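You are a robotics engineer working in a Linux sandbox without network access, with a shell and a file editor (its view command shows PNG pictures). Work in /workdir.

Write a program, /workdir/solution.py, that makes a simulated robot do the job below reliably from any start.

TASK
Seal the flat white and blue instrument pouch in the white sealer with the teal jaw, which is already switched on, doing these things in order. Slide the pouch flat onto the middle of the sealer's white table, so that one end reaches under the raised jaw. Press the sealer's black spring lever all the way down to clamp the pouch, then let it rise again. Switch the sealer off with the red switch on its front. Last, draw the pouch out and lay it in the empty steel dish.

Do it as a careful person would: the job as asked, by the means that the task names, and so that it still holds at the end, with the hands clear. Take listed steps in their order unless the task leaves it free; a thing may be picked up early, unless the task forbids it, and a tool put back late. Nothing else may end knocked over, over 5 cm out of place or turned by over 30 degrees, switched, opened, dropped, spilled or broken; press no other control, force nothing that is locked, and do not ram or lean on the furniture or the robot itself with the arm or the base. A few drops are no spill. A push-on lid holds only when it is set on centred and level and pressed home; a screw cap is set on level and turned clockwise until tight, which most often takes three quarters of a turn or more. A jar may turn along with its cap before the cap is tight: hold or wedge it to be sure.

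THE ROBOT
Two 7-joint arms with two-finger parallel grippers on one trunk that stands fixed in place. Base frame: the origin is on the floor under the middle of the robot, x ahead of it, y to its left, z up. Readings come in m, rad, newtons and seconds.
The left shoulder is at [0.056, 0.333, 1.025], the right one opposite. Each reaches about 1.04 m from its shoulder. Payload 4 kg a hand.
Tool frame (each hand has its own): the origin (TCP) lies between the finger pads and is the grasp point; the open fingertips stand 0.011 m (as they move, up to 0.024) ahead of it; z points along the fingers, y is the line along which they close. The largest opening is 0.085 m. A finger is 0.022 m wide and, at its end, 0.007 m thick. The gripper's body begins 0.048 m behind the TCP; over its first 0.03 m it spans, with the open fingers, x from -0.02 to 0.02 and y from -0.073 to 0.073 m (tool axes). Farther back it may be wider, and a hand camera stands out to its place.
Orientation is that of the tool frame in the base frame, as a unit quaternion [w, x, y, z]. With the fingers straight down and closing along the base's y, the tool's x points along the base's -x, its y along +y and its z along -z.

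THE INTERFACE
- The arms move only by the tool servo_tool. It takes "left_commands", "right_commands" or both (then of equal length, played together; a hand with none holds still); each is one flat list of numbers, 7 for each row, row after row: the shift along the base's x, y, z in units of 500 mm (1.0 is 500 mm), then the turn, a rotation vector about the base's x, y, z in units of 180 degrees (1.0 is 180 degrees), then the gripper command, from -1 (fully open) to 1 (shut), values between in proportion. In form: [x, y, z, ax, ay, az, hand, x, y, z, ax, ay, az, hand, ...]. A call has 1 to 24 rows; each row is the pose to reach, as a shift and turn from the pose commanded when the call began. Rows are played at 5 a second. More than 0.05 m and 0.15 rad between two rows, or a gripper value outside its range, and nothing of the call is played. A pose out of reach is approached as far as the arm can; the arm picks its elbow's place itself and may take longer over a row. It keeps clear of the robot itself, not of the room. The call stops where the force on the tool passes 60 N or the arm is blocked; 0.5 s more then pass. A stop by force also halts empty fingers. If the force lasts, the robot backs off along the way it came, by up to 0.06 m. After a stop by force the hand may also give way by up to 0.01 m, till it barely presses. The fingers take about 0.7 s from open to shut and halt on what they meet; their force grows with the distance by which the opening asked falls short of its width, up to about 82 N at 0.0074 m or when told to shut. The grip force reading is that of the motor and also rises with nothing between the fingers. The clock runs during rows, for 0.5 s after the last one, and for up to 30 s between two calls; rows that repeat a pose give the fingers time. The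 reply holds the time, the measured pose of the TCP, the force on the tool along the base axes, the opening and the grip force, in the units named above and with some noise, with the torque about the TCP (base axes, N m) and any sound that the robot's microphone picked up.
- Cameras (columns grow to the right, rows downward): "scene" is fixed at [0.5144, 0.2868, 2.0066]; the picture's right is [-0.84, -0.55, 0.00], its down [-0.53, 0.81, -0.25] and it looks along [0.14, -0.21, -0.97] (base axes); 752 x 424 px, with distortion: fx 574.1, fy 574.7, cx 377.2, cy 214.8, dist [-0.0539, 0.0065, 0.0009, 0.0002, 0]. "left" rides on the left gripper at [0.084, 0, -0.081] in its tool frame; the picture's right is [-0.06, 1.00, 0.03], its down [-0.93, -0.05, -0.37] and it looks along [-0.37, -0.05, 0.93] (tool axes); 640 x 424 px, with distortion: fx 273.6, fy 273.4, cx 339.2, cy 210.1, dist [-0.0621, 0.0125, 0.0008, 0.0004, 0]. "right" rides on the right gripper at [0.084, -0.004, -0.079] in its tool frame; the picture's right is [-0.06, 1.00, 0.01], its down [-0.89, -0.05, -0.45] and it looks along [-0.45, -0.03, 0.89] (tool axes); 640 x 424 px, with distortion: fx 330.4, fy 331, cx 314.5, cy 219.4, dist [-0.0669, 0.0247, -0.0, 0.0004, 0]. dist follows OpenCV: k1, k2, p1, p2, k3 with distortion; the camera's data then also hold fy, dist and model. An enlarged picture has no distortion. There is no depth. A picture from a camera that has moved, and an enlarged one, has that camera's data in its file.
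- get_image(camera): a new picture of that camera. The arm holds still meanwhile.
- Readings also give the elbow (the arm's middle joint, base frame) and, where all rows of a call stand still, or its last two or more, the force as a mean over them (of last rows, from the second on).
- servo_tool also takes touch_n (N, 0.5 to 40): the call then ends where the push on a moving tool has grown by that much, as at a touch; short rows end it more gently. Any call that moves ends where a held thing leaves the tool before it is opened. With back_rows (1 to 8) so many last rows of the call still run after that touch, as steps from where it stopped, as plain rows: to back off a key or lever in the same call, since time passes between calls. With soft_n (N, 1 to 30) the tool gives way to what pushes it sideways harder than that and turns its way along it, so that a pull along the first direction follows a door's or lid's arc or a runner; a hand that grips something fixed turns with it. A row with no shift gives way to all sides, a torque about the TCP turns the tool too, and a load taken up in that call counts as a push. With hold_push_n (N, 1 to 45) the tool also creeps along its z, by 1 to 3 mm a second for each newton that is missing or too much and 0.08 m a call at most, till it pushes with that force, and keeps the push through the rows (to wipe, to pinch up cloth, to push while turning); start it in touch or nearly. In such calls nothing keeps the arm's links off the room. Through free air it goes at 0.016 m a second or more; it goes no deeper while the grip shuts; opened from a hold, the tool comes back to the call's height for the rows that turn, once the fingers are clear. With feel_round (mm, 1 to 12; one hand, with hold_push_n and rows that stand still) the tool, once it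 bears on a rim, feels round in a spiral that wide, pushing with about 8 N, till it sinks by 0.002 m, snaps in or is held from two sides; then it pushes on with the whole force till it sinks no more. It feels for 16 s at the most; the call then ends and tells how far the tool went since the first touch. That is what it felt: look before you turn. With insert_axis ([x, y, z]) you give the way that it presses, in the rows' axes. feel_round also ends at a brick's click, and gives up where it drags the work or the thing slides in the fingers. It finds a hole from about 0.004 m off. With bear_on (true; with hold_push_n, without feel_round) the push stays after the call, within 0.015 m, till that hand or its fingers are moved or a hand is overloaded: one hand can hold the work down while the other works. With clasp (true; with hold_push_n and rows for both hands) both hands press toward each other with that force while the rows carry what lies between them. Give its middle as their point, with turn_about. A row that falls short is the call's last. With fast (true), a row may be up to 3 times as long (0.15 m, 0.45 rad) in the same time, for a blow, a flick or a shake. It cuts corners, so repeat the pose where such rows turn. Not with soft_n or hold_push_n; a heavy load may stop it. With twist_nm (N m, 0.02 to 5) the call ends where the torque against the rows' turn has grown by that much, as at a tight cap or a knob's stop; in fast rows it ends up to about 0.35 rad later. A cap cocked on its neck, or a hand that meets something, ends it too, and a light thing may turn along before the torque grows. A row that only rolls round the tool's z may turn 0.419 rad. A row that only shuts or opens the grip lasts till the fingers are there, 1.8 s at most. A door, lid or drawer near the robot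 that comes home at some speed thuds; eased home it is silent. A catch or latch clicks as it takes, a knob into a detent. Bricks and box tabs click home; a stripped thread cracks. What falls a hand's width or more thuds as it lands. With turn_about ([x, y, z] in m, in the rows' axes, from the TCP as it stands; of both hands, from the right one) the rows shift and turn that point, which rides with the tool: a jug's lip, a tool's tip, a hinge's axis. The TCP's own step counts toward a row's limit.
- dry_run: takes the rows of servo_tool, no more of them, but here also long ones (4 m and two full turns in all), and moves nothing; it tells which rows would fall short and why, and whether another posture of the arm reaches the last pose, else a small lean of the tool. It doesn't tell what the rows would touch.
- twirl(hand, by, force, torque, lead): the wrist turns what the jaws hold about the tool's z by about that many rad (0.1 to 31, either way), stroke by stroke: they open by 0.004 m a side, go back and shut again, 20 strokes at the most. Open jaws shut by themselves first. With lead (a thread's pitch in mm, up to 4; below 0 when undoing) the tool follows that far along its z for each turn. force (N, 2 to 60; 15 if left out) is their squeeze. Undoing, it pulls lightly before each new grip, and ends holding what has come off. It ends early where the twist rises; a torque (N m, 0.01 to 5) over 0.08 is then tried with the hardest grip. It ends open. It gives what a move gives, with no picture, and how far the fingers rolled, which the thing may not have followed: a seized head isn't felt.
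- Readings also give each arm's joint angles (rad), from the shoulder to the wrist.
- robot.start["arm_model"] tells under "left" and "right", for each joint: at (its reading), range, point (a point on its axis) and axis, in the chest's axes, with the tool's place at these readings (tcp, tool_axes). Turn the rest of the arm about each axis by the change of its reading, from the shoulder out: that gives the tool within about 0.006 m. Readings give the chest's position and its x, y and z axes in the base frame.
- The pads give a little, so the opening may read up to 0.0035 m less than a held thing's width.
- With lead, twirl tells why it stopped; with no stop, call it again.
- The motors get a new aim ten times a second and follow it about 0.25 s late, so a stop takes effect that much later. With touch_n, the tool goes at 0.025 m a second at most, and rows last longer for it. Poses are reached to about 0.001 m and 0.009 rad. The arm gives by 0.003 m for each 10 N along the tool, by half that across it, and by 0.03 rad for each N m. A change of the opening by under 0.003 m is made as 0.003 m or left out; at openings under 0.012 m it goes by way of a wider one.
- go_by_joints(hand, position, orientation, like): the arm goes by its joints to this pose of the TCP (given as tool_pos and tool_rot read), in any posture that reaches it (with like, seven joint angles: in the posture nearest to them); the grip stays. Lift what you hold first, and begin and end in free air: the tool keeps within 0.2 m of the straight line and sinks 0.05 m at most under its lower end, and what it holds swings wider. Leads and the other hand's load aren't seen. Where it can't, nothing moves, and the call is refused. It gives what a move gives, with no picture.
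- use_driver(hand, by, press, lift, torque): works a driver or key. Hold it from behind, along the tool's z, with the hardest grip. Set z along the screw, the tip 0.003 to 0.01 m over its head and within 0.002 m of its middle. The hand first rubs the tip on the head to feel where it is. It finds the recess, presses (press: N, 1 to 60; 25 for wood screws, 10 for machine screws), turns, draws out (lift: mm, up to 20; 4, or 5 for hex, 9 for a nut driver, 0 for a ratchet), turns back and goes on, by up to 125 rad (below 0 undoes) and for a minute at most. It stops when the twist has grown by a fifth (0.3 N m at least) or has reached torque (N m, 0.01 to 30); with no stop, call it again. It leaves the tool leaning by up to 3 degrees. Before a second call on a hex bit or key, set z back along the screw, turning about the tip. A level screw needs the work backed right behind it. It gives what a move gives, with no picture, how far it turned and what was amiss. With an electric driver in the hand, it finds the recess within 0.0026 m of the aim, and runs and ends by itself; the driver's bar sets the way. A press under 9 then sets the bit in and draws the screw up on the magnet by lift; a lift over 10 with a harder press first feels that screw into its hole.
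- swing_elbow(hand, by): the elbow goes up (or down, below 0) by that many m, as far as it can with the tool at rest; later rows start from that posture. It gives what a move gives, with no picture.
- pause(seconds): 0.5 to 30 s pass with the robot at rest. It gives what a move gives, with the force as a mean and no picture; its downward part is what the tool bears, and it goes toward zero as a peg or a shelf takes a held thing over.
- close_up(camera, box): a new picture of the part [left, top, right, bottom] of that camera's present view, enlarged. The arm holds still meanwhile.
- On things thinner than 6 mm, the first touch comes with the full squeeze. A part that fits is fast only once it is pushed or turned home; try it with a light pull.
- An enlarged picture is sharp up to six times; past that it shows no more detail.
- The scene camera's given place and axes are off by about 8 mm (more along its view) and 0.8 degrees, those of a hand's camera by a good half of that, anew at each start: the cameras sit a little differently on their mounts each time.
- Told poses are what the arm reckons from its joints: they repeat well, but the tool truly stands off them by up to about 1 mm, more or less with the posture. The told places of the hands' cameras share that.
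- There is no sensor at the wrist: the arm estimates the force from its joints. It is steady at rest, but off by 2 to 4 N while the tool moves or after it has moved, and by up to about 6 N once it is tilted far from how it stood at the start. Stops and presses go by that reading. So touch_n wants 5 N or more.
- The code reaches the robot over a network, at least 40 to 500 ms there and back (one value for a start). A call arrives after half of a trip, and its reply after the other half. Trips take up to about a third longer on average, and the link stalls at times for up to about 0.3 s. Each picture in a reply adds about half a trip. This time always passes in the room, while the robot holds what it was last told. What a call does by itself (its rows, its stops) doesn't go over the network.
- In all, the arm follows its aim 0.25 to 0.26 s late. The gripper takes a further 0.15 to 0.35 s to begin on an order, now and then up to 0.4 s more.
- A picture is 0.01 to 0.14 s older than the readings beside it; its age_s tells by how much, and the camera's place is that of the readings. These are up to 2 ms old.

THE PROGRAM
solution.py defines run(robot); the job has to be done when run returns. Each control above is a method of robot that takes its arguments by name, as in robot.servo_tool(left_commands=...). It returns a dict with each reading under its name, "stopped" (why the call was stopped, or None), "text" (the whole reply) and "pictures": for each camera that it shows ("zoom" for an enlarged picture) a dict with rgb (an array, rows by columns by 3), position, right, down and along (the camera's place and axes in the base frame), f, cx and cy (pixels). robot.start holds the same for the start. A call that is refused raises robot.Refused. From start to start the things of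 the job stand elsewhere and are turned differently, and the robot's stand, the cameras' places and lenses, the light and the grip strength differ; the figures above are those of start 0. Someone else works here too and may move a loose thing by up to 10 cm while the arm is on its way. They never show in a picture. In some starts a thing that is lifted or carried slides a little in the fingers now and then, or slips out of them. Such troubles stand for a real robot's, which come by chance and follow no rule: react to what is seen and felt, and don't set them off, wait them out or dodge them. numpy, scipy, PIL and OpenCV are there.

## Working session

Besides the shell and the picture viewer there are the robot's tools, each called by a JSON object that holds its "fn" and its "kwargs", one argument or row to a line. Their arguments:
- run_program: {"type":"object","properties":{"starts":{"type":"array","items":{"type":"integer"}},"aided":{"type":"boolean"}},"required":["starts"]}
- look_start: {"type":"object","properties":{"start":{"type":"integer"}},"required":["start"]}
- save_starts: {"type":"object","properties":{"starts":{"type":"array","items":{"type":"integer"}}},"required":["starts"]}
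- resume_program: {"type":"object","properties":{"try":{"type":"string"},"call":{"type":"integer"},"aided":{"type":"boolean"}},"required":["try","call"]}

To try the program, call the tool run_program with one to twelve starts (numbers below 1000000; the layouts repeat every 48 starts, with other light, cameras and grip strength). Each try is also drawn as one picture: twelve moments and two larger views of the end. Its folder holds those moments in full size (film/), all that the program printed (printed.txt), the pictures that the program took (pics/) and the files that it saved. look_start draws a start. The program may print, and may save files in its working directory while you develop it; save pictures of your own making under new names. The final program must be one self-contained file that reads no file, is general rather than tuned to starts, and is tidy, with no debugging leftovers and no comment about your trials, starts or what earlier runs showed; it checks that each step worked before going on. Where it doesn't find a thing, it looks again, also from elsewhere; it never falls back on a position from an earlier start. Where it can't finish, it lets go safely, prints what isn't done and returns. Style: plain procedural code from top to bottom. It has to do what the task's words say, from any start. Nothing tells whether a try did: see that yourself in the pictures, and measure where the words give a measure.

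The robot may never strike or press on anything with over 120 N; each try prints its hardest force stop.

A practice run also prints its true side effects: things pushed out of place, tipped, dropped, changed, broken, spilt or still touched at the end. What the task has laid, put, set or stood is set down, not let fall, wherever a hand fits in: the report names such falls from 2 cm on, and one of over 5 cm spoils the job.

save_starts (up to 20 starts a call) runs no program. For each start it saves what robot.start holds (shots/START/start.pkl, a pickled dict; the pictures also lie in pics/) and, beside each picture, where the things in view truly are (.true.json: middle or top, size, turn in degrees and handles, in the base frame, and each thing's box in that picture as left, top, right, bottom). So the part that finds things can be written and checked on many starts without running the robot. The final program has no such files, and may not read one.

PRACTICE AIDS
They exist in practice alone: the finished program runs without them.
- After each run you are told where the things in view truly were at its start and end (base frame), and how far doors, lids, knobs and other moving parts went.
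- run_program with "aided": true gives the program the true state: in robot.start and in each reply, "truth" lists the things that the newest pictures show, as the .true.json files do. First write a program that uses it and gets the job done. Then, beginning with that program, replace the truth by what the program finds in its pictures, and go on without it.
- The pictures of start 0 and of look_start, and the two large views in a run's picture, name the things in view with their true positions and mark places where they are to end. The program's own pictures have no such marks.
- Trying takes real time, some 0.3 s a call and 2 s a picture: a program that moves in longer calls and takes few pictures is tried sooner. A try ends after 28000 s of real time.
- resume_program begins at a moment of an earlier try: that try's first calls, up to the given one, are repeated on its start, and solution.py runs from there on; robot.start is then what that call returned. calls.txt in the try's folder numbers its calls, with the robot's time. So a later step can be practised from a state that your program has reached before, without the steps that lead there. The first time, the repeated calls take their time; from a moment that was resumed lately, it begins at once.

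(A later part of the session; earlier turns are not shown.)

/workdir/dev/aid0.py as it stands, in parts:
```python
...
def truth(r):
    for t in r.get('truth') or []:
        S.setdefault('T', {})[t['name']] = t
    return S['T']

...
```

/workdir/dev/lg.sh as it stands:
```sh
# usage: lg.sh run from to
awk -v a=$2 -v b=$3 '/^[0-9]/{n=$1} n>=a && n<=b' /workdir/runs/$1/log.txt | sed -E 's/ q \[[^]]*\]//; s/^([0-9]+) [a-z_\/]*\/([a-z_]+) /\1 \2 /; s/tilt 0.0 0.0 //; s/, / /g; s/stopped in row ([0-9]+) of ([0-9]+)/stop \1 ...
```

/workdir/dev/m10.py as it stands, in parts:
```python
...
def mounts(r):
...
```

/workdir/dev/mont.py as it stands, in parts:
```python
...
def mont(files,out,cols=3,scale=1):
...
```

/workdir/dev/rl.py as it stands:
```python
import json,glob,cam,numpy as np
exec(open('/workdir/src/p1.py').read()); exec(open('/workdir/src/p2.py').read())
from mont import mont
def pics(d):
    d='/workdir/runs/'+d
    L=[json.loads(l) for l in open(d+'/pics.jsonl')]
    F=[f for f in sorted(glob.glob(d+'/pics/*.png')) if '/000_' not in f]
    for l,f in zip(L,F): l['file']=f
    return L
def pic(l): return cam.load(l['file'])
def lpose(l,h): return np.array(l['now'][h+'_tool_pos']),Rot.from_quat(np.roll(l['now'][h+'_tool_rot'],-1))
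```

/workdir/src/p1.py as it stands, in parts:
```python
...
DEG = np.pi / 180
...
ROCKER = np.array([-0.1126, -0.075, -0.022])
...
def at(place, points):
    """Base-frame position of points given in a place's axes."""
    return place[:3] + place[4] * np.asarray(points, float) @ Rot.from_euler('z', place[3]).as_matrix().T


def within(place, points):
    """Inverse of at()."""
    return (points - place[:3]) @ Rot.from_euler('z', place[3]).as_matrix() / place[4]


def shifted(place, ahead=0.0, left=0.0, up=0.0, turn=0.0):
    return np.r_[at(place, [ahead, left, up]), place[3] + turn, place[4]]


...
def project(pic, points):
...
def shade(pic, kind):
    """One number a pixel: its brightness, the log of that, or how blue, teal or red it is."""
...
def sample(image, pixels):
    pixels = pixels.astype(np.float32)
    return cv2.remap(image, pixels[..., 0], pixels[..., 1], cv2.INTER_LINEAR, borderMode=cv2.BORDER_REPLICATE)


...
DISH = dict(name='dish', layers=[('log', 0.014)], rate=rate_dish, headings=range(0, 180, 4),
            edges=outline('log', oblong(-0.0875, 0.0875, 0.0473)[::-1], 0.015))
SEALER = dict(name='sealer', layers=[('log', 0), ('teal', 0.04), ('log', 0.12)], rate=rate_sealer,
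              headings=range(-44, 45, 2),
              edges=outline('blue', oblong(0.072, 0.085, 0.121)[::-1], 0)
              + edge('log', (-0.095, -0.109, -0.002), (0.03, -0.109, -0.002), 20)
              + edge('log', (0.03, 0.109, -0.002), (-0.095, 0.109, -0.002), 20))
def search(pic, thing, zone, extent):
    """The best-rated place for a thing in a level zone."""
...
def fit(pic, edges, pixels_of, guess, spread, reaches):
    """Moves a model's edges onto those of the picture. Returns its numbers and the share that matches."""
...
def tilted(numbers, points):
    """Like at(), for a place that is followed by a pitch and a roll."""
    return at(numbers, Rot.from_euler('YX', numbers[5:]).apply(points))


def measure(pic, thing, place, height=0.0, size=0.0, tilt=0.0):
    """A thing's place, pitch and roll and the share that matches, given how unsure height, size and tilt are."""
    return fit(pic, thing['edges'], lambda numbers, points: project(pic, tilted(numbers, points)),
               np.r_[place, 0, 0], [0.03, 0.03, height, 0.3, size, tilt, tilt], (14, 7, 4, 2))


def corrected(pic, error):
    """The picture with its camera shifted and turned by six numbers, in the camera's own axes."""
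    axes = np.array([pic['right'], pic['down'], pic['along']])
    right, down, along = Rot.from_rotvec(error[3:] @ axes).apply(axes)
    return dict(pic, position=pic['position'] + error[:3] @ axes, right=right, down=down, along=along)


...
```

```bash
cd /workdir && for s in 7 10 21; do echo == $s; grep -h -A7 -m2 "see_into_dish/look " runs/022_start$s/log.txt | sed -E 's/ q \[[^]]*\]//' | grep -v " ser " | cut -c1-190; done; grep -h "feel_edge" runs/022_start7/log.txt | sed -E 's/ q \[[^]]*\]//' | cut -c1-200
```

```text
== 7
192 lay_in_dish/see_into_dish/look get_image left P [0.564, -0.08, 0.868] 48.0 0 [0.864, 0.873] D [0.569, -0.082, 0.868] 47.0
   MEASURE dish [ 0.5602 -0.0912  0.8597] hd 47.1 sc 0.936 tilt 0.0 0.0 share 0.92 err [-8.8 -9.2 -0.3] 0.1
   MEASURE dish [ 0.5644 -0.0866  0.8597] hd 47.1 sc 0.936 tilt 0.0 0.0 share 0.82 err [-4.6 -4.6 -0.3] 0.1
193 lay_in_dish/see_into_dish/look_closely close_up left P [0.564, -0.08, 0.868] 48.0 0 [0.864, 0.873] D [0.569, -0.082, 0.868] 47.0
   MEASURE pouch [ 0.5631 -0.0804  0.8656] hd 47.4 sc 0.991 tilt 0.0 0.0 share 1.00 err [-0.9 -0.4  1.6] -0.6
   MEASURE pouch [ 0.5631 -0.0805  0.8655] hd 47.4 sc 0.991 tilt 0.1 0.5 share 1.00 err [-0.9 -0.5  1.5] -0.6
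--
206 lay_in_dish/see_into_dish/look get_image left P [0.569, -0.101, 0.868] 47.0 0 [0.864, 0.873] D [0.57, -0.1, 0.868] 47.0
   MEASURE dish [ 0.5651 -0.0936  0.8597] hd 45.9 sc 0.936 tilt 0.0 0.0 share 0.73 err [-4.9  6.4 -0.3] -1.1
   MEASURE dish [ 0.5586 -0.1055  0.8597] hd 47.1 sc 0.936 tilt 0.0 0.0 share 0.57 err [-11.4  -5.5  -0.3] 0.1
207 lay_in_dish/see_into_dish/look_closely close_up left P [0.569, -0.101, 0.868] 47.0 0 [0.864, 0.873] D [0.57, -0.1, 0.868] 47.0
   MEASURE pouch [ 0.5675 -0.101   0.8653] hd 46.4 sc 0.991 tilt 0.0 0.0 share 1.00 err [-1.5 -0.   1.3] -0.6
   MEASURE pouch [ 0.5677 -0.101   0.8655] hd 46.4 sc 0.991 tilt 0.5 0.3 share 1.00 err [-1.3  0.   1.5] -0.6
== 10
183 lay_in_dish/see_into_dish/look get_image right P [0.623, -0.155, 0.872] 219.0 0 [0.867, 0.876] D [0.625, -0.16, 0.871] -141.0
   MEASURE dish [ 0.622  -0.1587  0.8649] hd 38.6 sc 0.931 tilt 0.0 0.0 share 0.57 err [-3.   1.3  1.9] -0.4
   MEASURE dish [ 0.6271 -0.1545  0.8649] hd 38.6 sc 0.931 tilt 0.0 0.0 share 0.60 err [2.1 5.5 1.9] -0.4
184 lay_in_dish/see_into_dish/look_closely close_up right P [0.623, -0.155, 0.872] 219.0 0 [0.867, 0.876] D [0.625, -0.16, 0.871] -141.0
   MEASURE pouch [ 0.6243 -0.156   0.8684] hd 218.5 sc 0.995 tilt 0.0 0.0 share 1.00 err [ 1.3 -1.   1.4] -0.5
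   MEASURE pouch [ 0.6242 -0.1562  0.8684] hd 218.6 sc 0.995 tilt 0.8 0.3 share 1.00 err [ 1.2 -1.2  1.4] -0.4
--
199 lay_in_dish/see_into_dish/look get_image right P [0.628, -0.152, 0.872] 219.0 0 [0.867, 0.876] D [0.63, -0.156, 0.871] -141.0
   MEASURE dish [ 0.6272 -0.1552  0.8649] hd 38.4 sc 0.931 tilt 0.0 0.0 share 0.58 err [-2.8  0.8  1.9] -0.6
   MEASURE dish [ 0.6272 -0.1553  0.8649] hd 38.5 sc 0.931 tilt 0.0 0.0 share 0.57 err [-2.8  0.7  1.9] -0.5
200 lay_in_dish/see_into_dish/look_closely close_up right P [0.628, -0.152, 0.872] 219.0 0 [0.867, 0.876] D [0.63, -0.156, 0.871] -141.0
   MEASURE pouch [ 0.629  -0.1525  0.8683] hd 218.3 sc 0.995 tilt 0.0 0.0 share 1.00 err [ 1.  -0.5  1.3] -0.7
   MEASURE pouch [ 0.6289 -0.1525  0.8682] hd 218.4 sc 0.995 tilt 0.3 0.1 share 1.00 err [ 0.9 -0.5  1.2] -0.6
== 21
200 lay_in_dish/see_into_dish/look get_image right P [0.707, -0.237, 0.861] 132.0 0 [0.857, 0.866] D [0.71, -0.231, 0.861] 132.0
   MEASURE dish [ 0.7085 -0.2316  0.8525] hd 130.0 sc 0.938 tilt 0.0 0.0 share 0.66 err [-1.5 -0.6 -0.5] -2.0
   MEASURE dish [ 0.7092 -0.231   0.8525] hd 131.3 sc 0.938 tilt 0.0 0.0 share 0.50 err [-0.8  0.  -0.5] -0.7
201 lay_in_dish/see_into_dish/look_closely close_up right P [0.707, -0.237, 0.861] 132.0 0 [0.857, 0.866] D [0.71, -0.231, 0.861] 132.0
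   MEASURE pouch [ 0.7076 -0.2365  0.8573] hd 131.5 sc 1.002 tilt 0.0 0.0 share 1.00 err [0.6 0.5 0.3] -0.5
   MEASURE pouch [ 0.7079 -0.237   0.8574] hd 131.6 sc 1.002 tilt -1.6 0.6 share 1.00 err [0.9 0.  0.4] -0.4
--
210 lay_in_dish/see_into_dish/look get_image right P [0.709, -0.229, 0.861] 131.0 0 [0.857, 0.866] D [0.71, -0.23, 0.861] 131.0
   MEASURE dish [ 0.7062 -0.2299  0.8525] hd 131.0 sc 0.938 tilt 0.0 0.0 share 0.82 err [-3.8  0.1 -0.5] 0.0
   MEASURE dish [ 0.7062 -0.2299  0.8525] hd 131.0 sc 0.938 tilt 0.0 0.0 share 0.82 err [-3.8  0.1 -0.5] 0.0
211 lay_in_dish/see_into_dish/look_closely close_up right P [0.709, -0.229, 0.861] 131.0 0 [0.857, 0.866] D [0.71, -0.23, 0.861] 131.0
   MEASURE pouch [ 0.7092 -0.2287  0.857 ] hd 131.2 sc 1.002 tilt 0.0 0.0 share 1.00 err [0.2 0.3 0. ] 0.2
   MEASURE pouch [ 0.7097 -0.2289  0.8571] hd 131.3 sc 1.002 tilt -2.2 1.0 share 1.00 err [0.7 0.1 0.1] 0.3
21 measure_counter/feel_edge/feel_edge ser l 46.8 [0.3553, 0.0501, 0.8928] F [0.8, 0.6, 1.2] o 0.0 29.0  
22 measure_counter/feel_edge/feel_edge ser l 52.0 [0.3965, 0.0496, 0.8715] F [-0.7, 0.1, -0.2] o 0.0 29.1  
23 measure_counter/feel_edge/feel_edge ser l 57.3 [0.4618, 0.0503, 0.8718] F [0.0, 0.0, 0.6] o 0.0 29.1  
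24 measure_counter/feel_edge/feel_edge ser l 59.2 [0.4677, 0.0491, 0.871] F [0.0, 0.9, 0.3] o 0.0 29.4  stopped in row 5 (left hand): the force on the tool changed by as much as was asked; the command
25 measure_counter/feel_edge/feel_edge ser l 60.9 [0.4475, 0.0499, 0.9416] F [-0.5, 0.4, -1.2] o 0.0 29.4  
27 measure_counter/feel_edge/feel_edge ser l 63.9 [0.3823, 0.3105, 0.8916] F [0.3, -0.6, 0.8] o 0.0 29.1  
28 measure_counter/feel_edge/feel_edge ser l 69.2 [0.4273, 0.3098, 0.8713] F [-0.4, 0.1, 0.6] o 0.0 29.0  
29 measure_counter/feel_edge/feel_edge ser l 73.3 [0.4673, 0.3098, 0.8721] F [-0.7, 0.3, 0.2] o 0.0 28.8  stopped in row 16 (left hand): the force on the tool changed by as much as was asked; the comm
30 measure_counter/feel_edge/feel_edge ser l 74.8 [0.4469, 0.3091, 0.9412] F [-0.9, -0.7, -0.6] o 0.0 29.2  
31 measure_counter/feel_edge/feel_edge/engage/park ser l 76.5 [0.4433, 0.3096, 1.0706] F [0.2, -0.2, -0.1] o 0.0 29.0  
32 measure_counter/feel_edge/feel_edge/engage/park ser l 78.4 [0.2903, 0.4095, 1.1502] F [0.9, -1.2, 0.0] o 0.0 28.5  
34 measure_counter/feel_edge/feel_edge ser r 84.0 [0.3759, -0.2505, 0.9638] F [-0.2, -0.3, 0.7] o 0.0 29.1  
35 measure_counter/feel_edge/feel_edge ser r 86.1 [0.3745, -0.24, 0.8918] F [-1.3, 0.3, -1.0] o 0.0 28.9  
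36 measure_counter/feel_edge/feel_edge ser r 91.4 [0.4203, -0.2403, 0.8721] F [-2.2, -0.3, -0.5] o 0.0 29.4  
37 measure_counter/feel_edge/feel_edge ser r 96.1 [0.4685, -0.2394, 0.8714] F [-0.4, -0.2, -0.5] o 0.0 28.9  stopped in row 19 (right hand): the force on the tool changed by as much as was asked; the 
38 measure_counter/feel_edge/feel_edge ser r 97.6 [0.4489, -0.2403, 0.942] F [-0.5, -0.1, -0.3] o 0.0 28.9  
```

```bash
cd /workdir && for r in 020_start1 020_start2 020_start4 020_start5 022_start7 022_start31 022_start8 022_start9 022_start10 022_start21; do echo == $r; grep -h -A2 "press_lever ser" runs/$r/log.txt | grep -v TRUE | sed -E 's/ q \[[^]]*\]//; s/seal_pouch.press_lever ser l//; s/ o 0.0 [0-9.]+//; s/\(left hand\).*blocked.*/BLOCKED/' | tr -d '\n' | sed -E 's/ +/ /g; s/(LEVER [-0-9]+\.[0-9]( ANGLE [-0-9]+\.[0-9])?)/\1\n/g' | awk '{split($0,a,"LEVER "); if (a[2]+0>18) print}' ; grep -h "hold_push" runs/$r/calls.txt | grep -o "hold_push_n[^,]*" | tr '\n' ' ' | cut -c1-10 ; done; sed -n '110,116p' runs/022_start21/calls.txt | cut -c1-300; grep -h "switch_off" runs/022_start21/log.txt | sed -E 's/ q \[[^]]*\]//' | cut -c1-170 | head -14; grep "MEASURE sealer" runs/022_start21/log.txt | tail -1
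```

```text
== 020_start1
117 209.4 [0.8579, 0.123, 0.9984] F [-1.2, -7.1, 6.6] LEVER 23.7
118 212.0 [0.8577, 0.1231, 0.9885] F [-1.3, -6.2, 12.0] thud LEVER 27.4
119 214.6 [0.8576, 0.1231, 0.9885] F [-3.3, -5.7, 17.8] LEVER 27.4
120 216.0 [0.865, 0.1225, 0.9992] F [1.3, -5.9, 3.4] LEVER 21.9
== 020_start2
94 159.2 [0.8625, 0.211, 0.9976] F [-2.9, -4.1, 8.5] LEVER 24.1
95 161.8 [0.8627, 0.2111, 0.9895] F [-4.1, -2.8, 14.2] thud LEVER 27.2
96 164.4 [0.8629, 0.2111, 0.9891] F [-6.7, -2.1, 20.5] LEVER 27.3
97 165.8 [0.87, 0.2115, 1.0001] F [1.4, -3.0, 6.5] LEVER 21.7
== 020_start4
85 164.2 [0.8759, 0.1721, 0.9941] F [2.4, 2.1, 20.8] LEVER 22.7
86 166.9 [0.8768, 0.1722, 0.9809] F [0.6, 3.2, 24.8] thud LEVER 27.4
87 170.1 [0.8848, 0.1718, 0.9977] F [10.0, 4.9, 14.6] stopped in row 10 BLOCKED LEVER 19.6
== 020_start5
77 136.4 [0.8396, 0.141, 1.0081] F [-0.7, 4.0, 27.5] LEVER 21.8
78 139.0 [0.8397, 0.14, 0.9957] F [0.9, 4.5, 30.5] LEVER 26.4
79 141.6 [0.8406, 0.14, 0.9926] F [-2.1, 4.9, 38.7] thud LEVER 27.4
80 144.7 [0.8481, 0.1417, 1.012] F [11.2, 3.9, 20.2] stopped in row 10 BLOCKED LEVER 18.6
== 022_start7
120 269.9 [0.8667, 0.1545, 0.9989] F [1.2, -1.9, 14.1] LEVER 23.8 ANGLE 23.5
121 272.8 [0.8667, 0.1543, 0.9889] F [1.7, -1.7, 20.7] thud LEVER 27.4
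--122 275.7 [0.8678, 0.1544, 0.9884] F [1.4, -2.3, 26.3] LEVER 27.4 ANGLE 27.7
--123 277.4 [0.872, 0.1541, 0.9978] F [3.2, -2.4, 11.4] LEVER 23.1
== 022_start31
109 239.5 [0.8303, 0.2235, 0.9943] F [-2.4, -0.6, 13.9] LEVER 23.3 ANGLE 23.4
110 242.1 [0.8313, 0.2241, 0.9828] F [-3.8, 0.1, 18.1] thud LEVER 27.4 ANGLE 28.0
111 244.7 [0.8322, 0.224, 0.9822] F [-5.1, 0.0, 25.2] LEVER 27.4 ANGLE 28.2
--112 246.1 [0.8373, 0.2233, 0.9939] F [1.5, 0.2, 8.4] LEVER 21.9
== 022_start8
126 260.3 [0.9005, 0.0876, 1.0004] F [3.2, -0.2, 18.8] LEVER 22.7 ANGLE 22.4
127 263.1 [0.9009, 0.0874, 0.9879] F [-3.2, 1.0, 23.0] thud LEVER 27.4 ANGLE 27.3
128 266.4 [0.9057, 0.0868, 1.0021] F [11.3, 0.4, 12.7] stopped in row 10 BLOCKED LEVER 21.0 ANGLE 21.1
== 022_start9
95 206.5 [0.8852, 0.2047, 1.0075] F [-1.9, 1.3, 11.6] LEVER 24.0 ANGLE 24.1
96 209.3 [0.8854, 0.2047, 0.9983] F [-1.4, 1.5, 17.2] thud LEVER 27.4 ANGLE 27.8
97 212.0 [0.8854, 0.2047, 0.9983] F [-3.4, 1.6, 23.2] LEVER 27.4 ANGLE 27.9
--98 213.6 [0.8929, 0.2045, 1.0099] F [2.2, 0.4, 9.1] LEVER 21.5
== 022_start10
115 239.1 [0.8849, 0.1932, 1.0046] F [-5.4, 1.2, 12.7] LEVER 24.3 ANGLE 23.2
116 241.8 [0.8851, 0.1927, 0.996] F [-5.8, 1.1, 19.0] thud LEVER 27.4 ANGLE 26.7
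117 244.5 [0.885, 0.1927, 0.996] F [-7.7, 1.6, 24.0] LEVER 27.4 ANGLE 26.7
--118 245.8 [0.8918, 0.1931, 1.0055] F [-5.3, -0.4, 12.1] LEVER 22.5
== 022_start21
113 227.1 [0.9191, 0.0626, 0.9977] F [7.2, 2.3, 22.0] LEVER 21.3 ANGLE 21.6
114 229.9 [0.9197, 0.0612, 0.9837] F [7.6, 0.3, 25.0] LEVER 26.3 ANGLE 27.1
115 233.0 [0.925, 0.0607, 1.0012] F [12.1, -0.8, 17.8] thud stopped in row 10 BLOCKED LEVER 18.2
110 222.5 s servo_tool
111 223.8 s servo_tool
112 225.4 s servo_tool
113 227.1 s servo_tool
114 229.9 s servo_tool
115 233.0 s servo_tool
116 233.8 s servo_tool
124 switch_off/engage/park ser l 242.8 [0.7703, 0.0754, 1.0612] F [4.3, 0.6, 0.3] o 0.0848 0.1  
125 switch_off/engage/park ser l 246.4 [0.291, 0.4095, 1.1505] F [1.4, -1.0, -0.6] o 0.0848 0.1  
126 switch_off/engage/by_joints go_ l 248.8 [0.2904, 0.4098, 1.1504] F [0.9, -0.2, -1.2] o 0.0848 0.0  
128 switch_off ser l 253.2 [0.7321, 0.0775, 0.9834] F [3.4, 0.8, 1.6] o 0.0 33.7  
129 switch_off/see_rocker/see_rocker ser l 255.1 [0.7319, 0.0022, 0.9115] F [4.2, 0.2, 2.5] o 0.0 33.7  
130 switch_off/see_rocker/see_rocker/look get_image left P [0.898, 0.061, 0.907] 174.0 0 [0.903, 0.912] D [0.71, -0.231, 0.861] 132.0
131 switch_off ser l 257.7 [0.7469, 0.0006, 0.8881] F [2.1, -0.1, 0.6] o 0.0 33.9  
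132 switch_off ser l 260.7 [0.7652, -0.003, 0.888] F [-10.2, 0.2, 4.7] o 0.0 32.3  
133 switch_off ser l 262.2 [0.753, 0.0029, 0.8853] F [2.2, -0.1, 0.7] o 0.0 33.9  
134 switch_off ser l 263.7 [0.7473, 0.003, 0.8872] F [1.7, -0.8, -0.9] o 0.0 34.0  
135 switch_off/see_rocker/see_rocker ser l 265.4 [0.7316, 0.0026, 0.9144] F [4.4, -0.6, 1.9] o 0.0 33.6  
136 switch_off/see_rocker/see_rocker/look get_image left P [0.903, 0.06, 0.907] 175.0 0 [0.903, 0.912] D [0.71, -0.231, 0.861] 132.0
137 switch_off ser l 267.2 [0.7476, -0.0037, 0.8864] F [1.6, -0.5, 0.4] o 0.0 33.5  
138 switch_off ser l 270.7 [0.7703, -0.0071, 0.8877] F [-8.4, 0.1, 4.9] o 0.0 31.6  
   MEASURE sealer [0.9017 0.0639 0.9026] hd -4.3 sc 1.001 tilt 0.0 0.0 share 1.00 err [-0.3 -0.1 -0.4] -0.3
```

```bash
cd /workdir && for r in 020_start1 020_start2 020_start4 020_start5 022_start7 022_start31 022_start8 022_start9 022_start10 022_start21; do echo == $r; grep -h -A1 "aim_at_dish/look" runs/$r/log.txt | grep -v "^--" | sed -E 's/lay_in_dish.aim_at_dish.look get_image//; s/ P .* D / D /; s/tilt 0.0 0.0//; s/MEASURE dish \[[^]]*\]//' | paste - - | cut -c1-200; done; ls runs/022_start7/pics | head -80 | tr '\n' ' '; cat dev/m10.py; cat dev/mont.py
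```

```text
== 020_start1
177  left D [0.534, -0.153, 0.869] -72.0	    hd 108.1 sc 1.003  share 1.00 err [ 0.9 -1.8 -1. ] 0.1
179  left D [0.534, -0.153, 0.869] -72.0	    hd 108.2 sc 1.002  share 1.00 err [ 0.7 -1.5 -1. ] 0.2
== 020_start2
148  right D [0.581, -0.047, 0.867] 83.0	    hd 83.0 sc 0.989  share 1.00 err [-1.6  0.3  1. ] -0.0
150  right D [0.581, -0.047, 0.867] 83.0	    hd 83.1 sc 0.988  share 1.00 err [-2.3  0.4  1. ] 0.1
== 020_start4
141  right D [0.617, -0.211, 0.861] -104.0	    hd 76.0 sc 0.999  share 0.99 err [-1.1  0.1 -0.6] 0.0
143  right D [0.617, -0.211, 0.861] -104.0	    hd 76.1 sc 0.998  share 0.97 err [-1.1  0.  -0.6] 0.1
== 020_start5
132  right D [0.568, -0.107, 0.872] 18.0	    hd 18.3 sc 0.993  share 1.00 err [-1.8 -1.3  0.1] 0.3
134  right D [0.568, -0.107, 0.872] 18.0	    hd 18.3 sc 0.994  share 1.00 err [-1.3 -1.4  0.1] 0.3
== 022_start7
174  right D [0.559, -0.093, 0.868] 47.0	    hd 47.3 sc 0.990  share 1.00 err [-0.7 -0.9 -0.3] 0.3
176  right D [0.559, -0.093, 0.868] 47.0	    hd 47.4 sc 0.935  share 0.68 err [-5.8 -2.5 -0.3] 0.4
178  right D [0.559, -0.093, 0.868] 47.0	    hd 47.4 sc 0.936  share 0.70 err [-6.2 -2.4 -0.3] 0.4
== 022_start31
153  right D [0.538, -0.378, 0.862] 87.0	    hd 86.5 sc 0.998  share 1.00 err [ 0.1 -0.5 -0.2] -0.5
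== 022_start8
170  right D [0.654, -0.303, 0.865] 148.0	    hd 148.2 sc 0.999  share 1.00 err [1.4 0.6 0.1] 0.2
172  right D [0.654, -0.303, 0.865] 148.0	    hd 148.2 sc 0.998  share 1.00 err [1.3 0.6 0.1] 0.2
== 022_start9
139  right D [0.693, -0.119, 0.878] 56.0	    hd 56.7 sc 0.995  share 0.99 err [-0.2  2.  -0.8] 0.7
141  right D [0.693, -0.119, 0.878] 56.0	    hd 56.7 sc 0.994  share 0.96 err [-0.3  1.8 -0.8] 0.7
== 022_start10
166  right D [0.623, -0.161, 0.871] -141.0	    hd 38.8 sc 0.984  share 1.00 err [-1.9  0.9  1.9] -0.2
168  right D [0.623, -0.161, 0.871] -141.0	    hd 38.8 sc 0.933  share 0.70 err [-7.   0.1  1.9] -0.2
170  right D [0.623, -0.161, 0.871] -141.0	    hd 38.8 sc 0.931  share 0.70 err [-7.1  0.2  1.9] -0.2
== 022_start21
185  left D [0.71, -0.231, 0.861] 132.0	    hd 131.7 sc 0.939  share 0.68 err [-5.   0.2 -0.5] -0.3
187  left D [0.71, -0.231, 0.861] 132.0	    hd 131.7 sc 0.938  share 0.68 err [-5.   0.2 -0.5] -0.3
000_left.json 000_left.png 000_right.json 000_right.png 000_scene.json 000_scene.png 004_scene.json 004_scene.png 005_zoom.json 005_zoom.png 010_left.json 010_left.png 021_scene.json 021_scene.png 022_zoom.json 022_zoom.png 023_scene.json 023_scene.png 024_zoom.json 024_zoom.png 055_right.json 055_right.png 059_scene.json 059_scene.png 060_zoom.json 060_zoom.png 061_scene.json 061_scene.png 062_zoom.json 062_zoom.png 066_left.json 066_left.png 075_left.json 075_left.png 084_left.json 084_left.png 087_left.json 087_left.png 096_left.json 096_left.png 120_left.json 120_left.png 128_left.json 128_left.png 136_left.json 136_left.png 144_left.json 144_left.png 162_left.json 162_left.png 170_left.json 170_left.png 175_left.json 175_left.png 180_left.json 180_left.png 188_left.json 188_left.png 195_left.json 195_left.png 199_scene.json 199_scene.png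 200_zoom.json 200_zoom.png 211_right.json 211_right.png 213_right.json 213_right.png 215_right.json 215_right.png 233_left.json 233_left.png 234_zoom.json 234_zoom.png 255_left.json 255_left.png 256_zoom.json 256_zoom.png 279_left.json 279_left.png from rl import *
import re,pickle,os
def mounts(r):
    M={'scene':np.zeros(6)}; last=None; best={}
    for l in open(f'/workdir/runs/{r}/log.txt'):
        m=re.search(r'get_image (left|right)',l)
        if m: last=m.group(1)
        if 'MOUNT' in l:
            v=[float(x) for x in re.findall(r'-?\d+\.\d*',l)]
            if v[6]>best.get(last,0): best[last]=v[6]; M[last]=np.r_[np.array(v[:3])/1000,np.array(v[3:6])*DEG]
    return M
def data(runs,key='slide'):
    out=[]
    for r in runs:
        M=mounts(r); seen=set()
        for l in pics(r):
            if l['cam']!='scene' and (key in l['where'] or 'in_dish/look' in l['where'] and l['cam']=='right'):
                t=l['truth']['instrument pouch']
                if t['tilt']>10 or tuple(t['centre']) in seen: continue
                seen.add(tuple(t['centre']))
                p=corrected(pic(l),M[l['cam']]); P=np.array(t['centre'][:2]+[t['centre'][2]-.0047,(t['yaw']+90)*DEG,1])
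                g=search(p,POUCH,P,(.01,.01)); P=facing(P,g[3]); out.append((r,l['n'],l['where'],p,P,t['tilt']))
    return out
def model(sh=.0365,x0=.068,x1=.076,gy=0,gx=0,z=.001):
    B=[(x+gx*np.sign(x)*(abs(x)>.05),y+gy*(y>0)) for x,y in BLISTER]
    return dict(POUCH,edges=outline('blue', B + [(-x, -y) for x, y in B], z)+ outline('blue', oblong(x0,x1,sh), 0.001))
if __name__=='__main__':
    D=data(['014_start0','014_start1','014_start3','014_start6','011_start31'])
    pickle.dump(D,open('/tmp/D.pkl','wb'))
    # residual per edge point
    kinds, points, ahead = [np.array(c) for c in zip(*POUCH['edges'])]
    R=[]
    for r,n,w,p,P,tl in D:
        v,k=measure(p,POUCH,P,height=.02,tilt=.2)
        print(r[4:],n,w[:26],'z %.1f pitch %.1f roll %.1f share %.2f'%((v[2]-P[2])*1000,v[5]/DEG,v[6]/DEG,k),tl) if n%2 else 0
        v,k=measure(p,POUCH,P)
        if k<.9 or tl: continue
        d=(ahead-points)*1000; nrm=np.c_[d[:,1],-d[:,0],0*d[:,0]]; s=np.arange(-.002,.00201,.0001)
        L=at(v[:5],points[:,None]+s[:,None]*nrm[:,None]); val=sample(shade(p,'blue'),project(p,L)); g=np.maximum(val[:,:-6]-val[:,6:],0)**3+1e-12
        R.append(g@s[3:-3]/g.sum(1)*1000)
    R=np.median(R,0); d=np.round((ahead-points)*1000,3); idx=np.r_[0,1+np.where(np.abs(np.diff(d,axis=0)).sum(1)>.005)[0],len(d)]
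    for a,b in zip(idx,idx[1:]): print((points[a:b].mean(0)[:2]*1000).round(),R[a:b].round(2)[[0,-1]])
import cv2,sys,numpy as np
def mont(files,out,cols=3,scale=1):
    ims=[cv2.imread(f) if isinstance(f,str) else f for f in files]
    h=max(i.shape[0] for i in ims);w=max(i.shape[1] for i in ims)
    rows=(len(ims)+cols-1)//cols
    M=np.zeros((rows*h,cols*w,3),np.uint8)
    for k,i in enumerate(ims):
        i=i.copy()
        if isinstance(files[k],str): cv2.putText(i,files[k][-34:],(5,15),0,0.5,(0,0,255),1)
        M[k//cols*h:k//cols*h+i.shape[0],k%cols*w:k%cols*w+i.shape[1]]=i
    if scale!=1: M=cv2.resize(M,None,fx=scale,fy=scale,interpolation=cv2.INTER_AREA if scale<1 else cv2.INTER_CUBIC)
    cv2.imwrite(out,M)
if __name__=='__main__':
    mont(sys.argv[4:],sys.argv[1],int(sys.argv[2]),float(sys.argv[3]))
```

```bash
cd /workdir && cat dev/rl.py && cat > dev/z2.py <<'EOF'
from m10 import *
from mont import mont
ims=[]
for r,ns in (('022_start7',(174,176)),('022_start10',(168,)),('022_start21',(185,))):
    M=mounts(r)
    for l in pics(r):
        if l['n'] in ns:
            p=corrected(pic(l),M[l['cam']]); t=l['truth']['instrument dish']
            D=np.array(t['centre'][:2]+[t['foot_top_z'][0],t['yaw']*DEG,1])
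            g=search(p,DISH,D,(.13,.13)); v,k=measure(p,DISH,g,size=.03)
            print(r,l['n'],((g-D)*[1000,1000,1000,57,1]).round(1),v[4].round(3),k)
            im=np.asarray(p['rgb'])[:,:,::-1].copy()
            pts=np.array([e[1] for e in DISH['edges']])
            for P,c in ((D,(0,255,0)),(v[:5],(0,0,255))):
                for q in project(p,at(P,pts)): cv2.circle(im,tuple(np.round(q).astype(int)),1,c,-1)
            ims.append(im)
mont(ims,'/workdir/view/a.png',2)
EOF
cd dev && python3 z2.py
```

```text
import json,glob,cam,numpy as np
exec(open('/workdir/src/p1.py').read()); exec(open('/workdir/src/p2.py').read())
from mont import mont
def pics(d):
    d='/workdir/runs/'+d
    L=[json.loads(l) for l in open(d+'/pics.jsonl')]
    F=[f for f in sorted(glob.glob(d+'/pics/*.png')) if '/000_' not in f]
    for l,f in zip(L,F): l['file']=f
    return L
def pic(l): return cam.load(l['file'])
def lpose(l,h): return np.array(l['now'][h+'_tool_pos']),Rot.from_quat(np.roll(l['now'][h+'_tool_rot'],-1))
022_start7 174 [-1.8  1.7  0.   0.   0. ] 0.988 1.0
022_start7 176 [-1.8  1.7  0.   0.   0. ] 0.987 0.9895833333333334
022_start10 168 [-1.9 -1.6  0.   0.   0. ] 0.99 0.9791666666666666
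022_start21 185 [-0.2 -3.5  0.   0.   0. ] 0.937 0.6770833333333334
```

View /workdir/view/a.png

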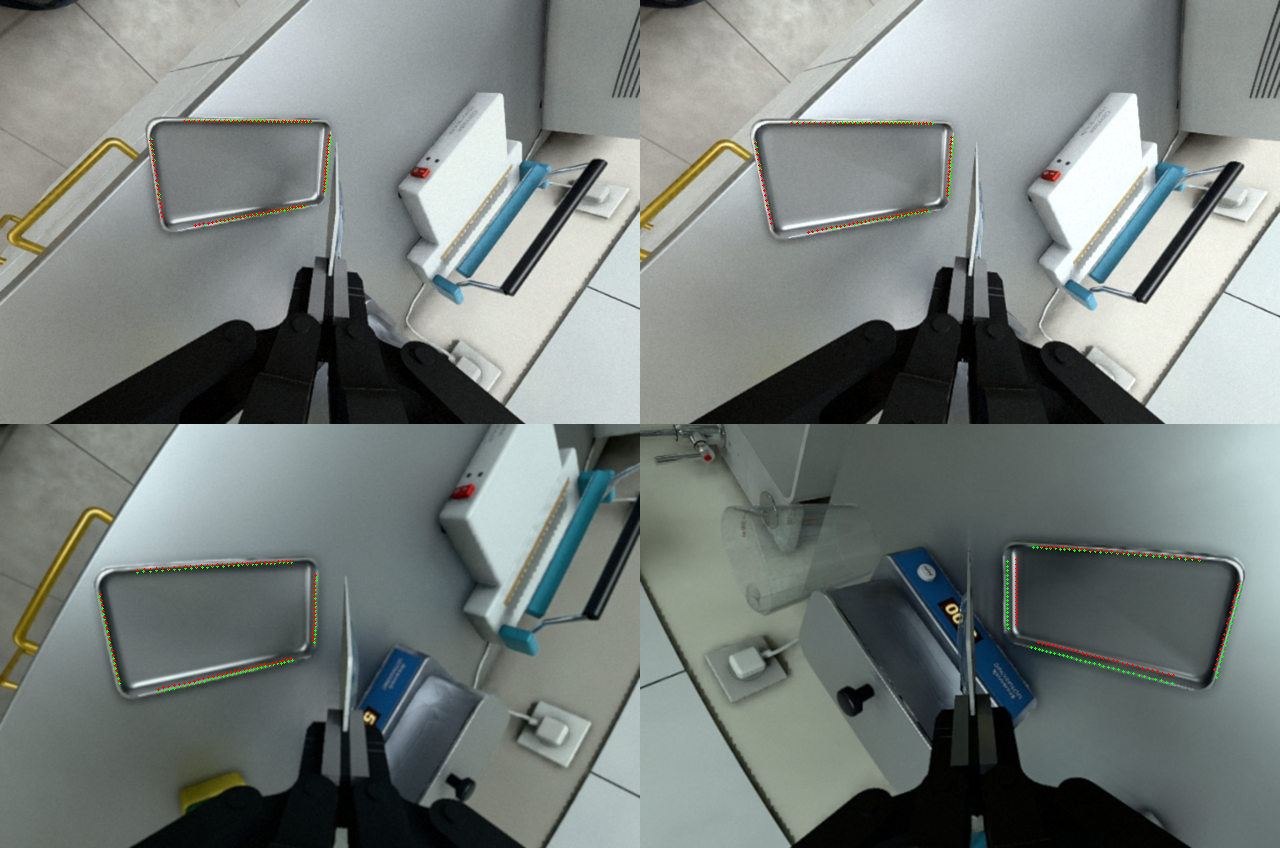

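```bash
cd /workdir && cat > dev/z3.py <<'EOF'
from m10 import *
from multiprocessing import Pool
RUNS='020_start1 020_start2 020_start4 020_start5 022_start7 022_start31 022_start8 022_start9 022_start10 022_start21'.split()
def ms(pic,thing,place,size,reaches):
    return fit(pic, thing['edges'], lambda numbers, points: project(pic, tilted(numbers, points)), np.r_[place, 0, 0], [0.03, 0.03, 0, 0.3, size, 0, 0], reaches)
def one(r):
    M=mounts(r); out=[]; c=0
    for l in pics(r):
        if l['where'].endswith('aim_at_dish/look') or l['where'].endswith('see_into_dish/look'):
            c+='see' in l['where']
            if c>3: break
            p=corrected(pic(l),M[l['cam']]); t=l['truth']['instrument dish']
            D=np.array(t['centre'][:2]+[t['foot_top_z'][0],t['yaw']*DEG,1])
            g=search(p,DISH,shifted(D,.013,.007,turn=.03),(.13,.13)); s='%s %d %s g %s'%(r[4:],l['n'],l['where'][12:15],(within(D,g[:3])[:2]*1000).round())
            for sc,size,re_ in ((1,.03,(14,7,4,2)),(1,.03,(4,2)),(1.04,.03,(7,4,2)),(1,0,(14,7,4,2)),(1,0,(7,4,2))):
                v,k=ms(p,DISH,np.r_[g[:4],sc],size,re_); s+=' | %4.0f %3.0f %.2f %.2f'%(*(within(D,v[:3])[:2]*1000),v[4],k)
            out.append(s)
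    return '\n'.join(out)
if __name__=='__main__':
    with Pool(4) as p: print('\n'.join(p.map(one,RUNS)))
    print([cam.truth(s)['instrument dish']['size'] for s in range(0,36,3)])
EOF
cd dev && OMP_NUM_THREADS=1 python3 z3.py
```

```text
start1 177 aim g [ 3. -3.] |    2  -0 1.00 1.00 |    2  -0 1.00 1.00 |    2  -0 1.00 1.00 |    2  -0 1.00 1.00 |    2  -0 1.00 1.00
start1 179 aim g [ 3. -3.] |    1  -0 1.00 1.00 |    1  -0 1.00 1.00 |    1  -0 1.00 1.00 |    1  -0 1.00 1.00 |    1  -0 1.00 1.00
start1 192 see g [ 6. -1.] |    0   1 1.01 1.00 |    6   1 1.01 1.00 |    6   1 1.01 1.00 |    1   1 1.00 0.82 |    5   1 1.00 0.96
start2 148 aim g [3. 2.] |    0   1 0.99 1.00 |    0   1 0.99 1.00 |    0   1 0.99 1.00 |    1   1 1.00 1.00 |    1   1 1.00 1.00
start2 150 aim g [3. 2.] |    0   2 0.99 1.00 |    0   2 0.99 1.00 |    0   2 0.99 1.00 |    1   2 1.00 1.00 |    1   2 1.00 1.00
start2 163 see g [3. 4.] |    2   0 1.00 0.99 |    2   3 1.00 0.95 |    1   0 1.01 0.94 |    2   0 1.00 1.00 |    2   0 1.00 0.99
start4 141 aim g [-2. -1.] |    0  -1 1.00 0.99 |    0  -1 1.00 0.99 |    0  -1 1.00 0.99 |    0  -1 1.00 0.99 |    0  -1 1.00 0.99
start4 143 aim g [-2. -1.] |    0  -1 1.00 0.97 |    0  -1 1.00 0.99 |    0  -1 1.00 0.98 |    0  -1 1.00 0.99 |    0  -1 1.00 0.99
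start4 157 see g [  6. -86.] |   10 -87 1.04 0.43 |    7 -87 1.03 0.39 |    5 -84 1.03 0.46 |    3 -85 1.00 0.38 |    4 -85 1.00 0.39
start5 132 aim g [-2. -8.] |   -2  -1 0.99 1.00 |   -2  -7 0.99 0.67 |    3  -4 1.05 1.00 |   -2  -0 1.00 1.00 |   -2  -0 1.00 1.00
start5 134 aim g [  1. -11.] |   -2  -1 0.99 1.00 |   -2  -9 0.99 0.67 |    4  -5 1.05 0.99 |   -1  -1 1.00 1.00 |   -1  -7 1.00 0.68
start5 145 see g [-4.  1.] |    2  -1 0.98 1.00 |   -1  -0 0.99 0.96 |    2  -1 0.98 0.98 |    4  -0 1.00 1.00 |   -0  -0 1.00 0.98
start7 174 aim g [1. 2.] |   -1  -0 0.99 1.00 |   -1  -0 0.99 1.00 |   -1  -0 0.99 1.00 |   -0  -0 1.00 1.00 |   -0  -0 1.00 1.00
start7 176 aim g [ 1. -1.] |   -1   0 0.99 0.99 |   -1   0 0.99 1.00 |   -1   0 0.99 1.00 |   -0  -0 1.00 0.86 |   -0  -0 1.00 0.86
start7 178 aim g [ 1. -1.] |   -1   1 0.99 1.00 |   -1   0 0.99 1.00 |   -1   1 0.99 1.00 |   -0   0 1.00 0.97 |   -0   0 1.00 0.97
start7 192 see g [-2. -3.] |   -1   1 0.99 0.91 |   -3  -3 1.01 0.96 |   -1  -3 1.00 0.71 |   -1   1 1.00 0.92 |   -2  -3 1.00 0.93
start7 206 see g [-22.   3.] |  -18   1 1.00 0.85 |  -18   2 1.00 0.69 |  -17   1 1.00 0.84 |  -18   2 1.00 0.84 |  -18   2 1.00 0.84
start7 222 see g [-25.   3.] |  -17   2 1.00 0.83 |  -28   2 1.00 0.65 |  -17   2 1.00 0.83 |  -17   2 1.00 0.84 |  -29   2 1.00 0.67
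start31 153 aim g [-2.  2.] |   -0  -0 1.00 1.00 |   -0  -0 1.00 1.00 |   -0  -0 1.00 1.00 |   -1  -0 1.00 1.00 |   -1  -0 1.00 1.00
start31 165 see g [-2.  2.] |   -3  -1 0.98 0.99 |    0   1 1.00 0.91 |    1   0 1.01 0.89 |   -0  -0 1.00 0.99 |   -0  -0 1.00 0.99
start8 170 aim g [ 3. -1.] |   -1  -1 1.00 1.00 |    1  -2 1.01 0.98 |   -1  -1 1.00 1.00 |   -1  -1 1.00 1.00 |   -1  -1 1.00 1.00
start8 172 aim g [-2.  2.] |   -1  -1 1.00 1.00 |   -1  -1 1.00 1.00 |   -1  -1 1.00 1.00 |   -1  -1 1.00 1.00 |   -1  -1 1.00 1.00
start8 183 see g [-4. -6.] |   -2  -1 0.98 1.00 |   -5  -4 1.00 0.96 |   -2  -3 1.03 0.99 |   -5  -1 1.00 0.93 |   -5  -1 1.00 0.93
start9 139 aim g [ 3. -1.] |    1   1 0.99 0.99 |    1   1 0.99 0.99 |    1   1 0.99 0.99 |    2   1 1.00 0.96 |    2   1 1.00 0.96
start9 141 aim g [ 3. -1.] |    1   1 0.99 0.96 |    1   1 0.99 0.96 |    1   1 0.99 0.96 |    2   1 1.00 0.93 |    2   1 1.00 0.93
start9 154 see g [ 1. -6.] |    1  -2 0.97 1.00 |   -2  -5 1.00 0.95 |    0  -5 1.02 1.00 |   -2  -0 1.00 1.00 |   -2  -4 1.00 1.00
start10 166 aim g [-2.  2.] |    0  -1 0.99 1.00 |    0  -1 0.99 1.00 |    0  -1 0.99 1.00 |   -0  -1 1.00 0.98 |   -0  -1 1.00 0.98
start10 168 aim g [-2. -1.] |    0  -2 0.99 0.98 |    0  -2 0.99 0.98 |    0  -2 0.99 0.98 |   -0  -1 1.00 0.95 |   -0  -1 1.00 0.95
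start10 170 aim g [-2. -1.] |    0  -2 0.99 0.99 |    0  -2 0.99 1.00 |    0  -2 0.99 0.99 |   -1  -1 1.00 0.98 |   -1  -1 1.00 0.98
start10 183 see g [-4.  4.] |   -2   1 0.98 0.97 |   -6   4 1.02 0.83 |   -3   3 1.03 0.82 |    0   0 1.00 1.00 |    0   0 1.00 1.00
start10 199 see g [-4.  4.] |   -1   2 0.97 0.99 |   -5   4 1.01 0.80 |   -2   4 1.04 0.84 |    1   1 1.00 1.00 |   -4   1 1.00 0.97
start10 209 see g [-2.  4.] |    2   1 0.99 1.00 |   -1   2 0.98 1.00 |   -2   5 1.03 0.95 |    1   1 1.00 1.00 |    1   1 1.00 1.00
start21 185 aim g [-4.  1.] |    4   4 0.94 0.68 |   -2   1 1.00 1.00 |   -2   1 1.00 1.00 |   -2   1 1.00 1.00 |   -2   1 1.00 1.00
start21 187 aim g [-4.  1.] |    4   4 0.94 0.68 |   -2   1 1.00 1.00 |   -2   1 1.00 1.00 |   -2   1 1.00 1.00 |   -2   1 1.00 1.00
start21 200 see g [-2. -3.] |   -3  -2 0.98 0.99 |    0  -2 1.00 0.88 |    0  -1 1.00 0.89 |   -0  -0 1.00 0.95 |   -0  -0 1.00 0.95
start21 210 see g [1. 2.] |    0  -0 1.00 1.00 |    0  -0 1.00 0.99 |    0  -0 1.00 1.00 |    0  -0 1.00 1.00 |    0  -0 1.00 1.00
start21 220 see g [1. 2.] |    0  -0 1.00 1.00 |    0  -0 1.00 1.00 |    0  -0 1.00 1.00 |    0  -0 1.00 1.00 |    0  -0 1.00 1.00
[[0.18, 0.1, 0.016], [0.18, 0.1, 0.016], [0.18, 0.1, 0.016], [0.18, 0.1, 0.016], [0.18, 0.1, 0.016], [0.18, 0.1, 0.016], [0.18, 0.1, 0.016], [0.18, 0.1, 0.016], [0.18, 0.1, 0.016], [0.18, 0.1, 0.016], [0.18, 0.1, 0.016], [0.18, 0.1, 0.016]]
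```

```bash
cd /workdir && cat > dev/z4.py <<'EOF'
from m10 import *
ims=[]
for r in '022_start21 022_start7 022_start8 020_start2 022_start31 022_start9 022_start10 020_start1 020_start4 020_start5'.split():
    M=mounts(r); S0=None
    for l in pics(r):
        if 'see_rocker' in l['where']:
            p=corrected(pic(l),M['left']); t=l['truth']['sealer table']; S=np.array(t['top']+[(t['yaw']+90)*DEG,1])
            if S0 is None:
                t0=cam.truth(int(r[9:]))['sealer table']; S0=np.array(t0['top']+[(t0['yaw']+90)*DEG,1])
            v,k=measure(p,SEALER,S0); S0=v[:5]; sw=l['truth']['pouch sealer power switch']
            y, z = np.meshgrid(np.arange(-0.02, 0.02, 0.0005), np.arange(-0.025, 0.04, 0.0005))
            red = sample(shade(p, 'red'), project(p, at(S0, ROCKER + np.stack([0 * y, y, z], -1)))); ro = red > max(0.4, 0.4 * red.max())
            print(r[4:],l['n'],sw['now'],'share %.2f'%k,'pivot err',((at(S0,ROCKER+[.0026,0,0])-sw['pivot'])*1000).round(1),'aside %.1f'%(y[ro].mean()*1000),(np.percentile(z[ro],[1,99])*1000).round(1),'h %.1f'%(1000*np.ptp(np.percentile(z[ro],[1,99]))),'w %.1f'%(1000*np.ptp(np.percentile(y[ro],[1,99]))))
            if r in ('022_start21','022_start7'):
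                c=project(p,at(S0,ROCKER)).astype(int); im=p['rgb'][:,:,::-1]
                ims.append(cv2.resize(im[c[1]-45:c[1]+45,c[0]-50:c[0]+50],None,fx=3,fy=3,interpolation=cv2.INTER_CUBIC))
                last=im
ims.append(cv2.resize(last,(300,199)))
mont(ims,'/workdir/view/a.png',4)
EOF
cd dev && python3 z4.py
```

```text
start21 130 12.0 share 0.72 pivot err [-3.7  1.3  0. ] aside 0.6 [-11.   25.5] h 36.5 w 14.5
start21 136 12.0 share 0.69 pivot err [-6.3  0.6  0. ] aside 0.2 [-8. 27.] h 35.0 w 14.0
start21 142 12.0 share 0.73 pivot err [-3.1  0.3  0. ] aside 0.8 [-11.5  23.5] h 35.0 w 14.5
start21 148 12.0 share 0.73 pivot err [-3.2  0.2  0. ] aside 1.3 [-12.  23.] h 35.0 w 14.5
start21 154 12.0 share 0.73 pivot err [-4.5 -0.1  0. ] aside 1.9 [-11.5  23. ] h 34.5 w 14.5
start7 137 12.0 share 0.42 pivot err [-5.3  0.4  0. ] aside 0.1 [-10.5  26. ] h 36.5 w 14.5
start7 142 -12.0 share 0.39 pivot err [-4.7  0.2  0. ] aside 0.2 [-2.  22.5] h 24.5 w 14.5
start8 140 12.0 share 0.71 pivot err [-2.5  1.2  0. ] aside 0.1 [-12.5  22.7] h 35.2 w 14.5
start8 145 -12.0 share 0.71 pivot err [-3.7  1.5  0. ] aside 0.0 [-3. 21.] h 24.0 w 14.5
start2 108 12.0 share 0.55 pivot err [-1.1 -0.7  0. ] aside -0.0 [-16.  20.] h 36.0 w 15.0
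start2 113 11.8 share 0.55 pivot err [-1.6 -0.5  0. ] aside -0.1 [-15.   20.5] h 35.5 w 15.0
start2 118 11.8 share 0.55 pivot err [-0.9 -1.   0. ] aside 0.1 [-16.5  19. ] h 35.5 w 15.0
start2 124 -12.0 share 0.55 pivot err [-0.8 -0.8  0. ] aside -0.0 [-9.  16.5] h 25.5 w 15.0
start31 123 12.0 share 0.72 pivot err [-5.1  1.   0. ] aside -0.5 [-11.   24.5] h 35.5 w 14.5
start31 128 -12.0 share 0.70 pivot err [-3.4  0.4  0. ] aside -0.1 [-5.  19.5] h 24.5 w 14.6/workdir/dev/z4.py:13: RuntimeWarning: Mean of empty slice.
  print(r[4:],l['n'],sw['now'],'share %.2f'%k,'pivot err',((at(S0,ROCKER+[.0026,0,0])-sw['pivot'])*1000).round(1),'aside %.1f'%(y[ro].mean()*1000),(np.percentile(z[ro],[1,99])*1000).round(1),'h %.1f'%(1000*np.ptp(np.percentile(z[ro],[1,99]))),'w %.1f'%(1000*np.ptp(np.percentile(y[ro],[1,99]))))
numpy/_core/_methods.py:144: RuntimeWarning: invalid value encountered in scalar divide
  ret = ret.dtype.type(ret / rcount)
Traceback (most recent call last):
  File "/workdir/dev/z4.py", line 13, in <module>
    print(r[4:],l['n'],sw['now'],'share %.2f'%k,'pivot err',((at(S0,ROCKER+[.0026,0,0])-sw['pivot'])*1000).round(1),'aside %.1f'%(y[ro].mean()*1000),(np.percentile(z[ro],[1,99])*1000).round(1),'h %.1f'%(1000*np.ptp(np.percentile(z[ro],[1,99]))),'w %.1f'%(1000*np.ptp(np.percentile(y[ro],[1,99]))))
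                                                                                                                                                      ~~~~~~~~~~~~~^^^^^^^^^^^^^^
IndexError: index -1 is out of bounds for axis 0 with size 0
```

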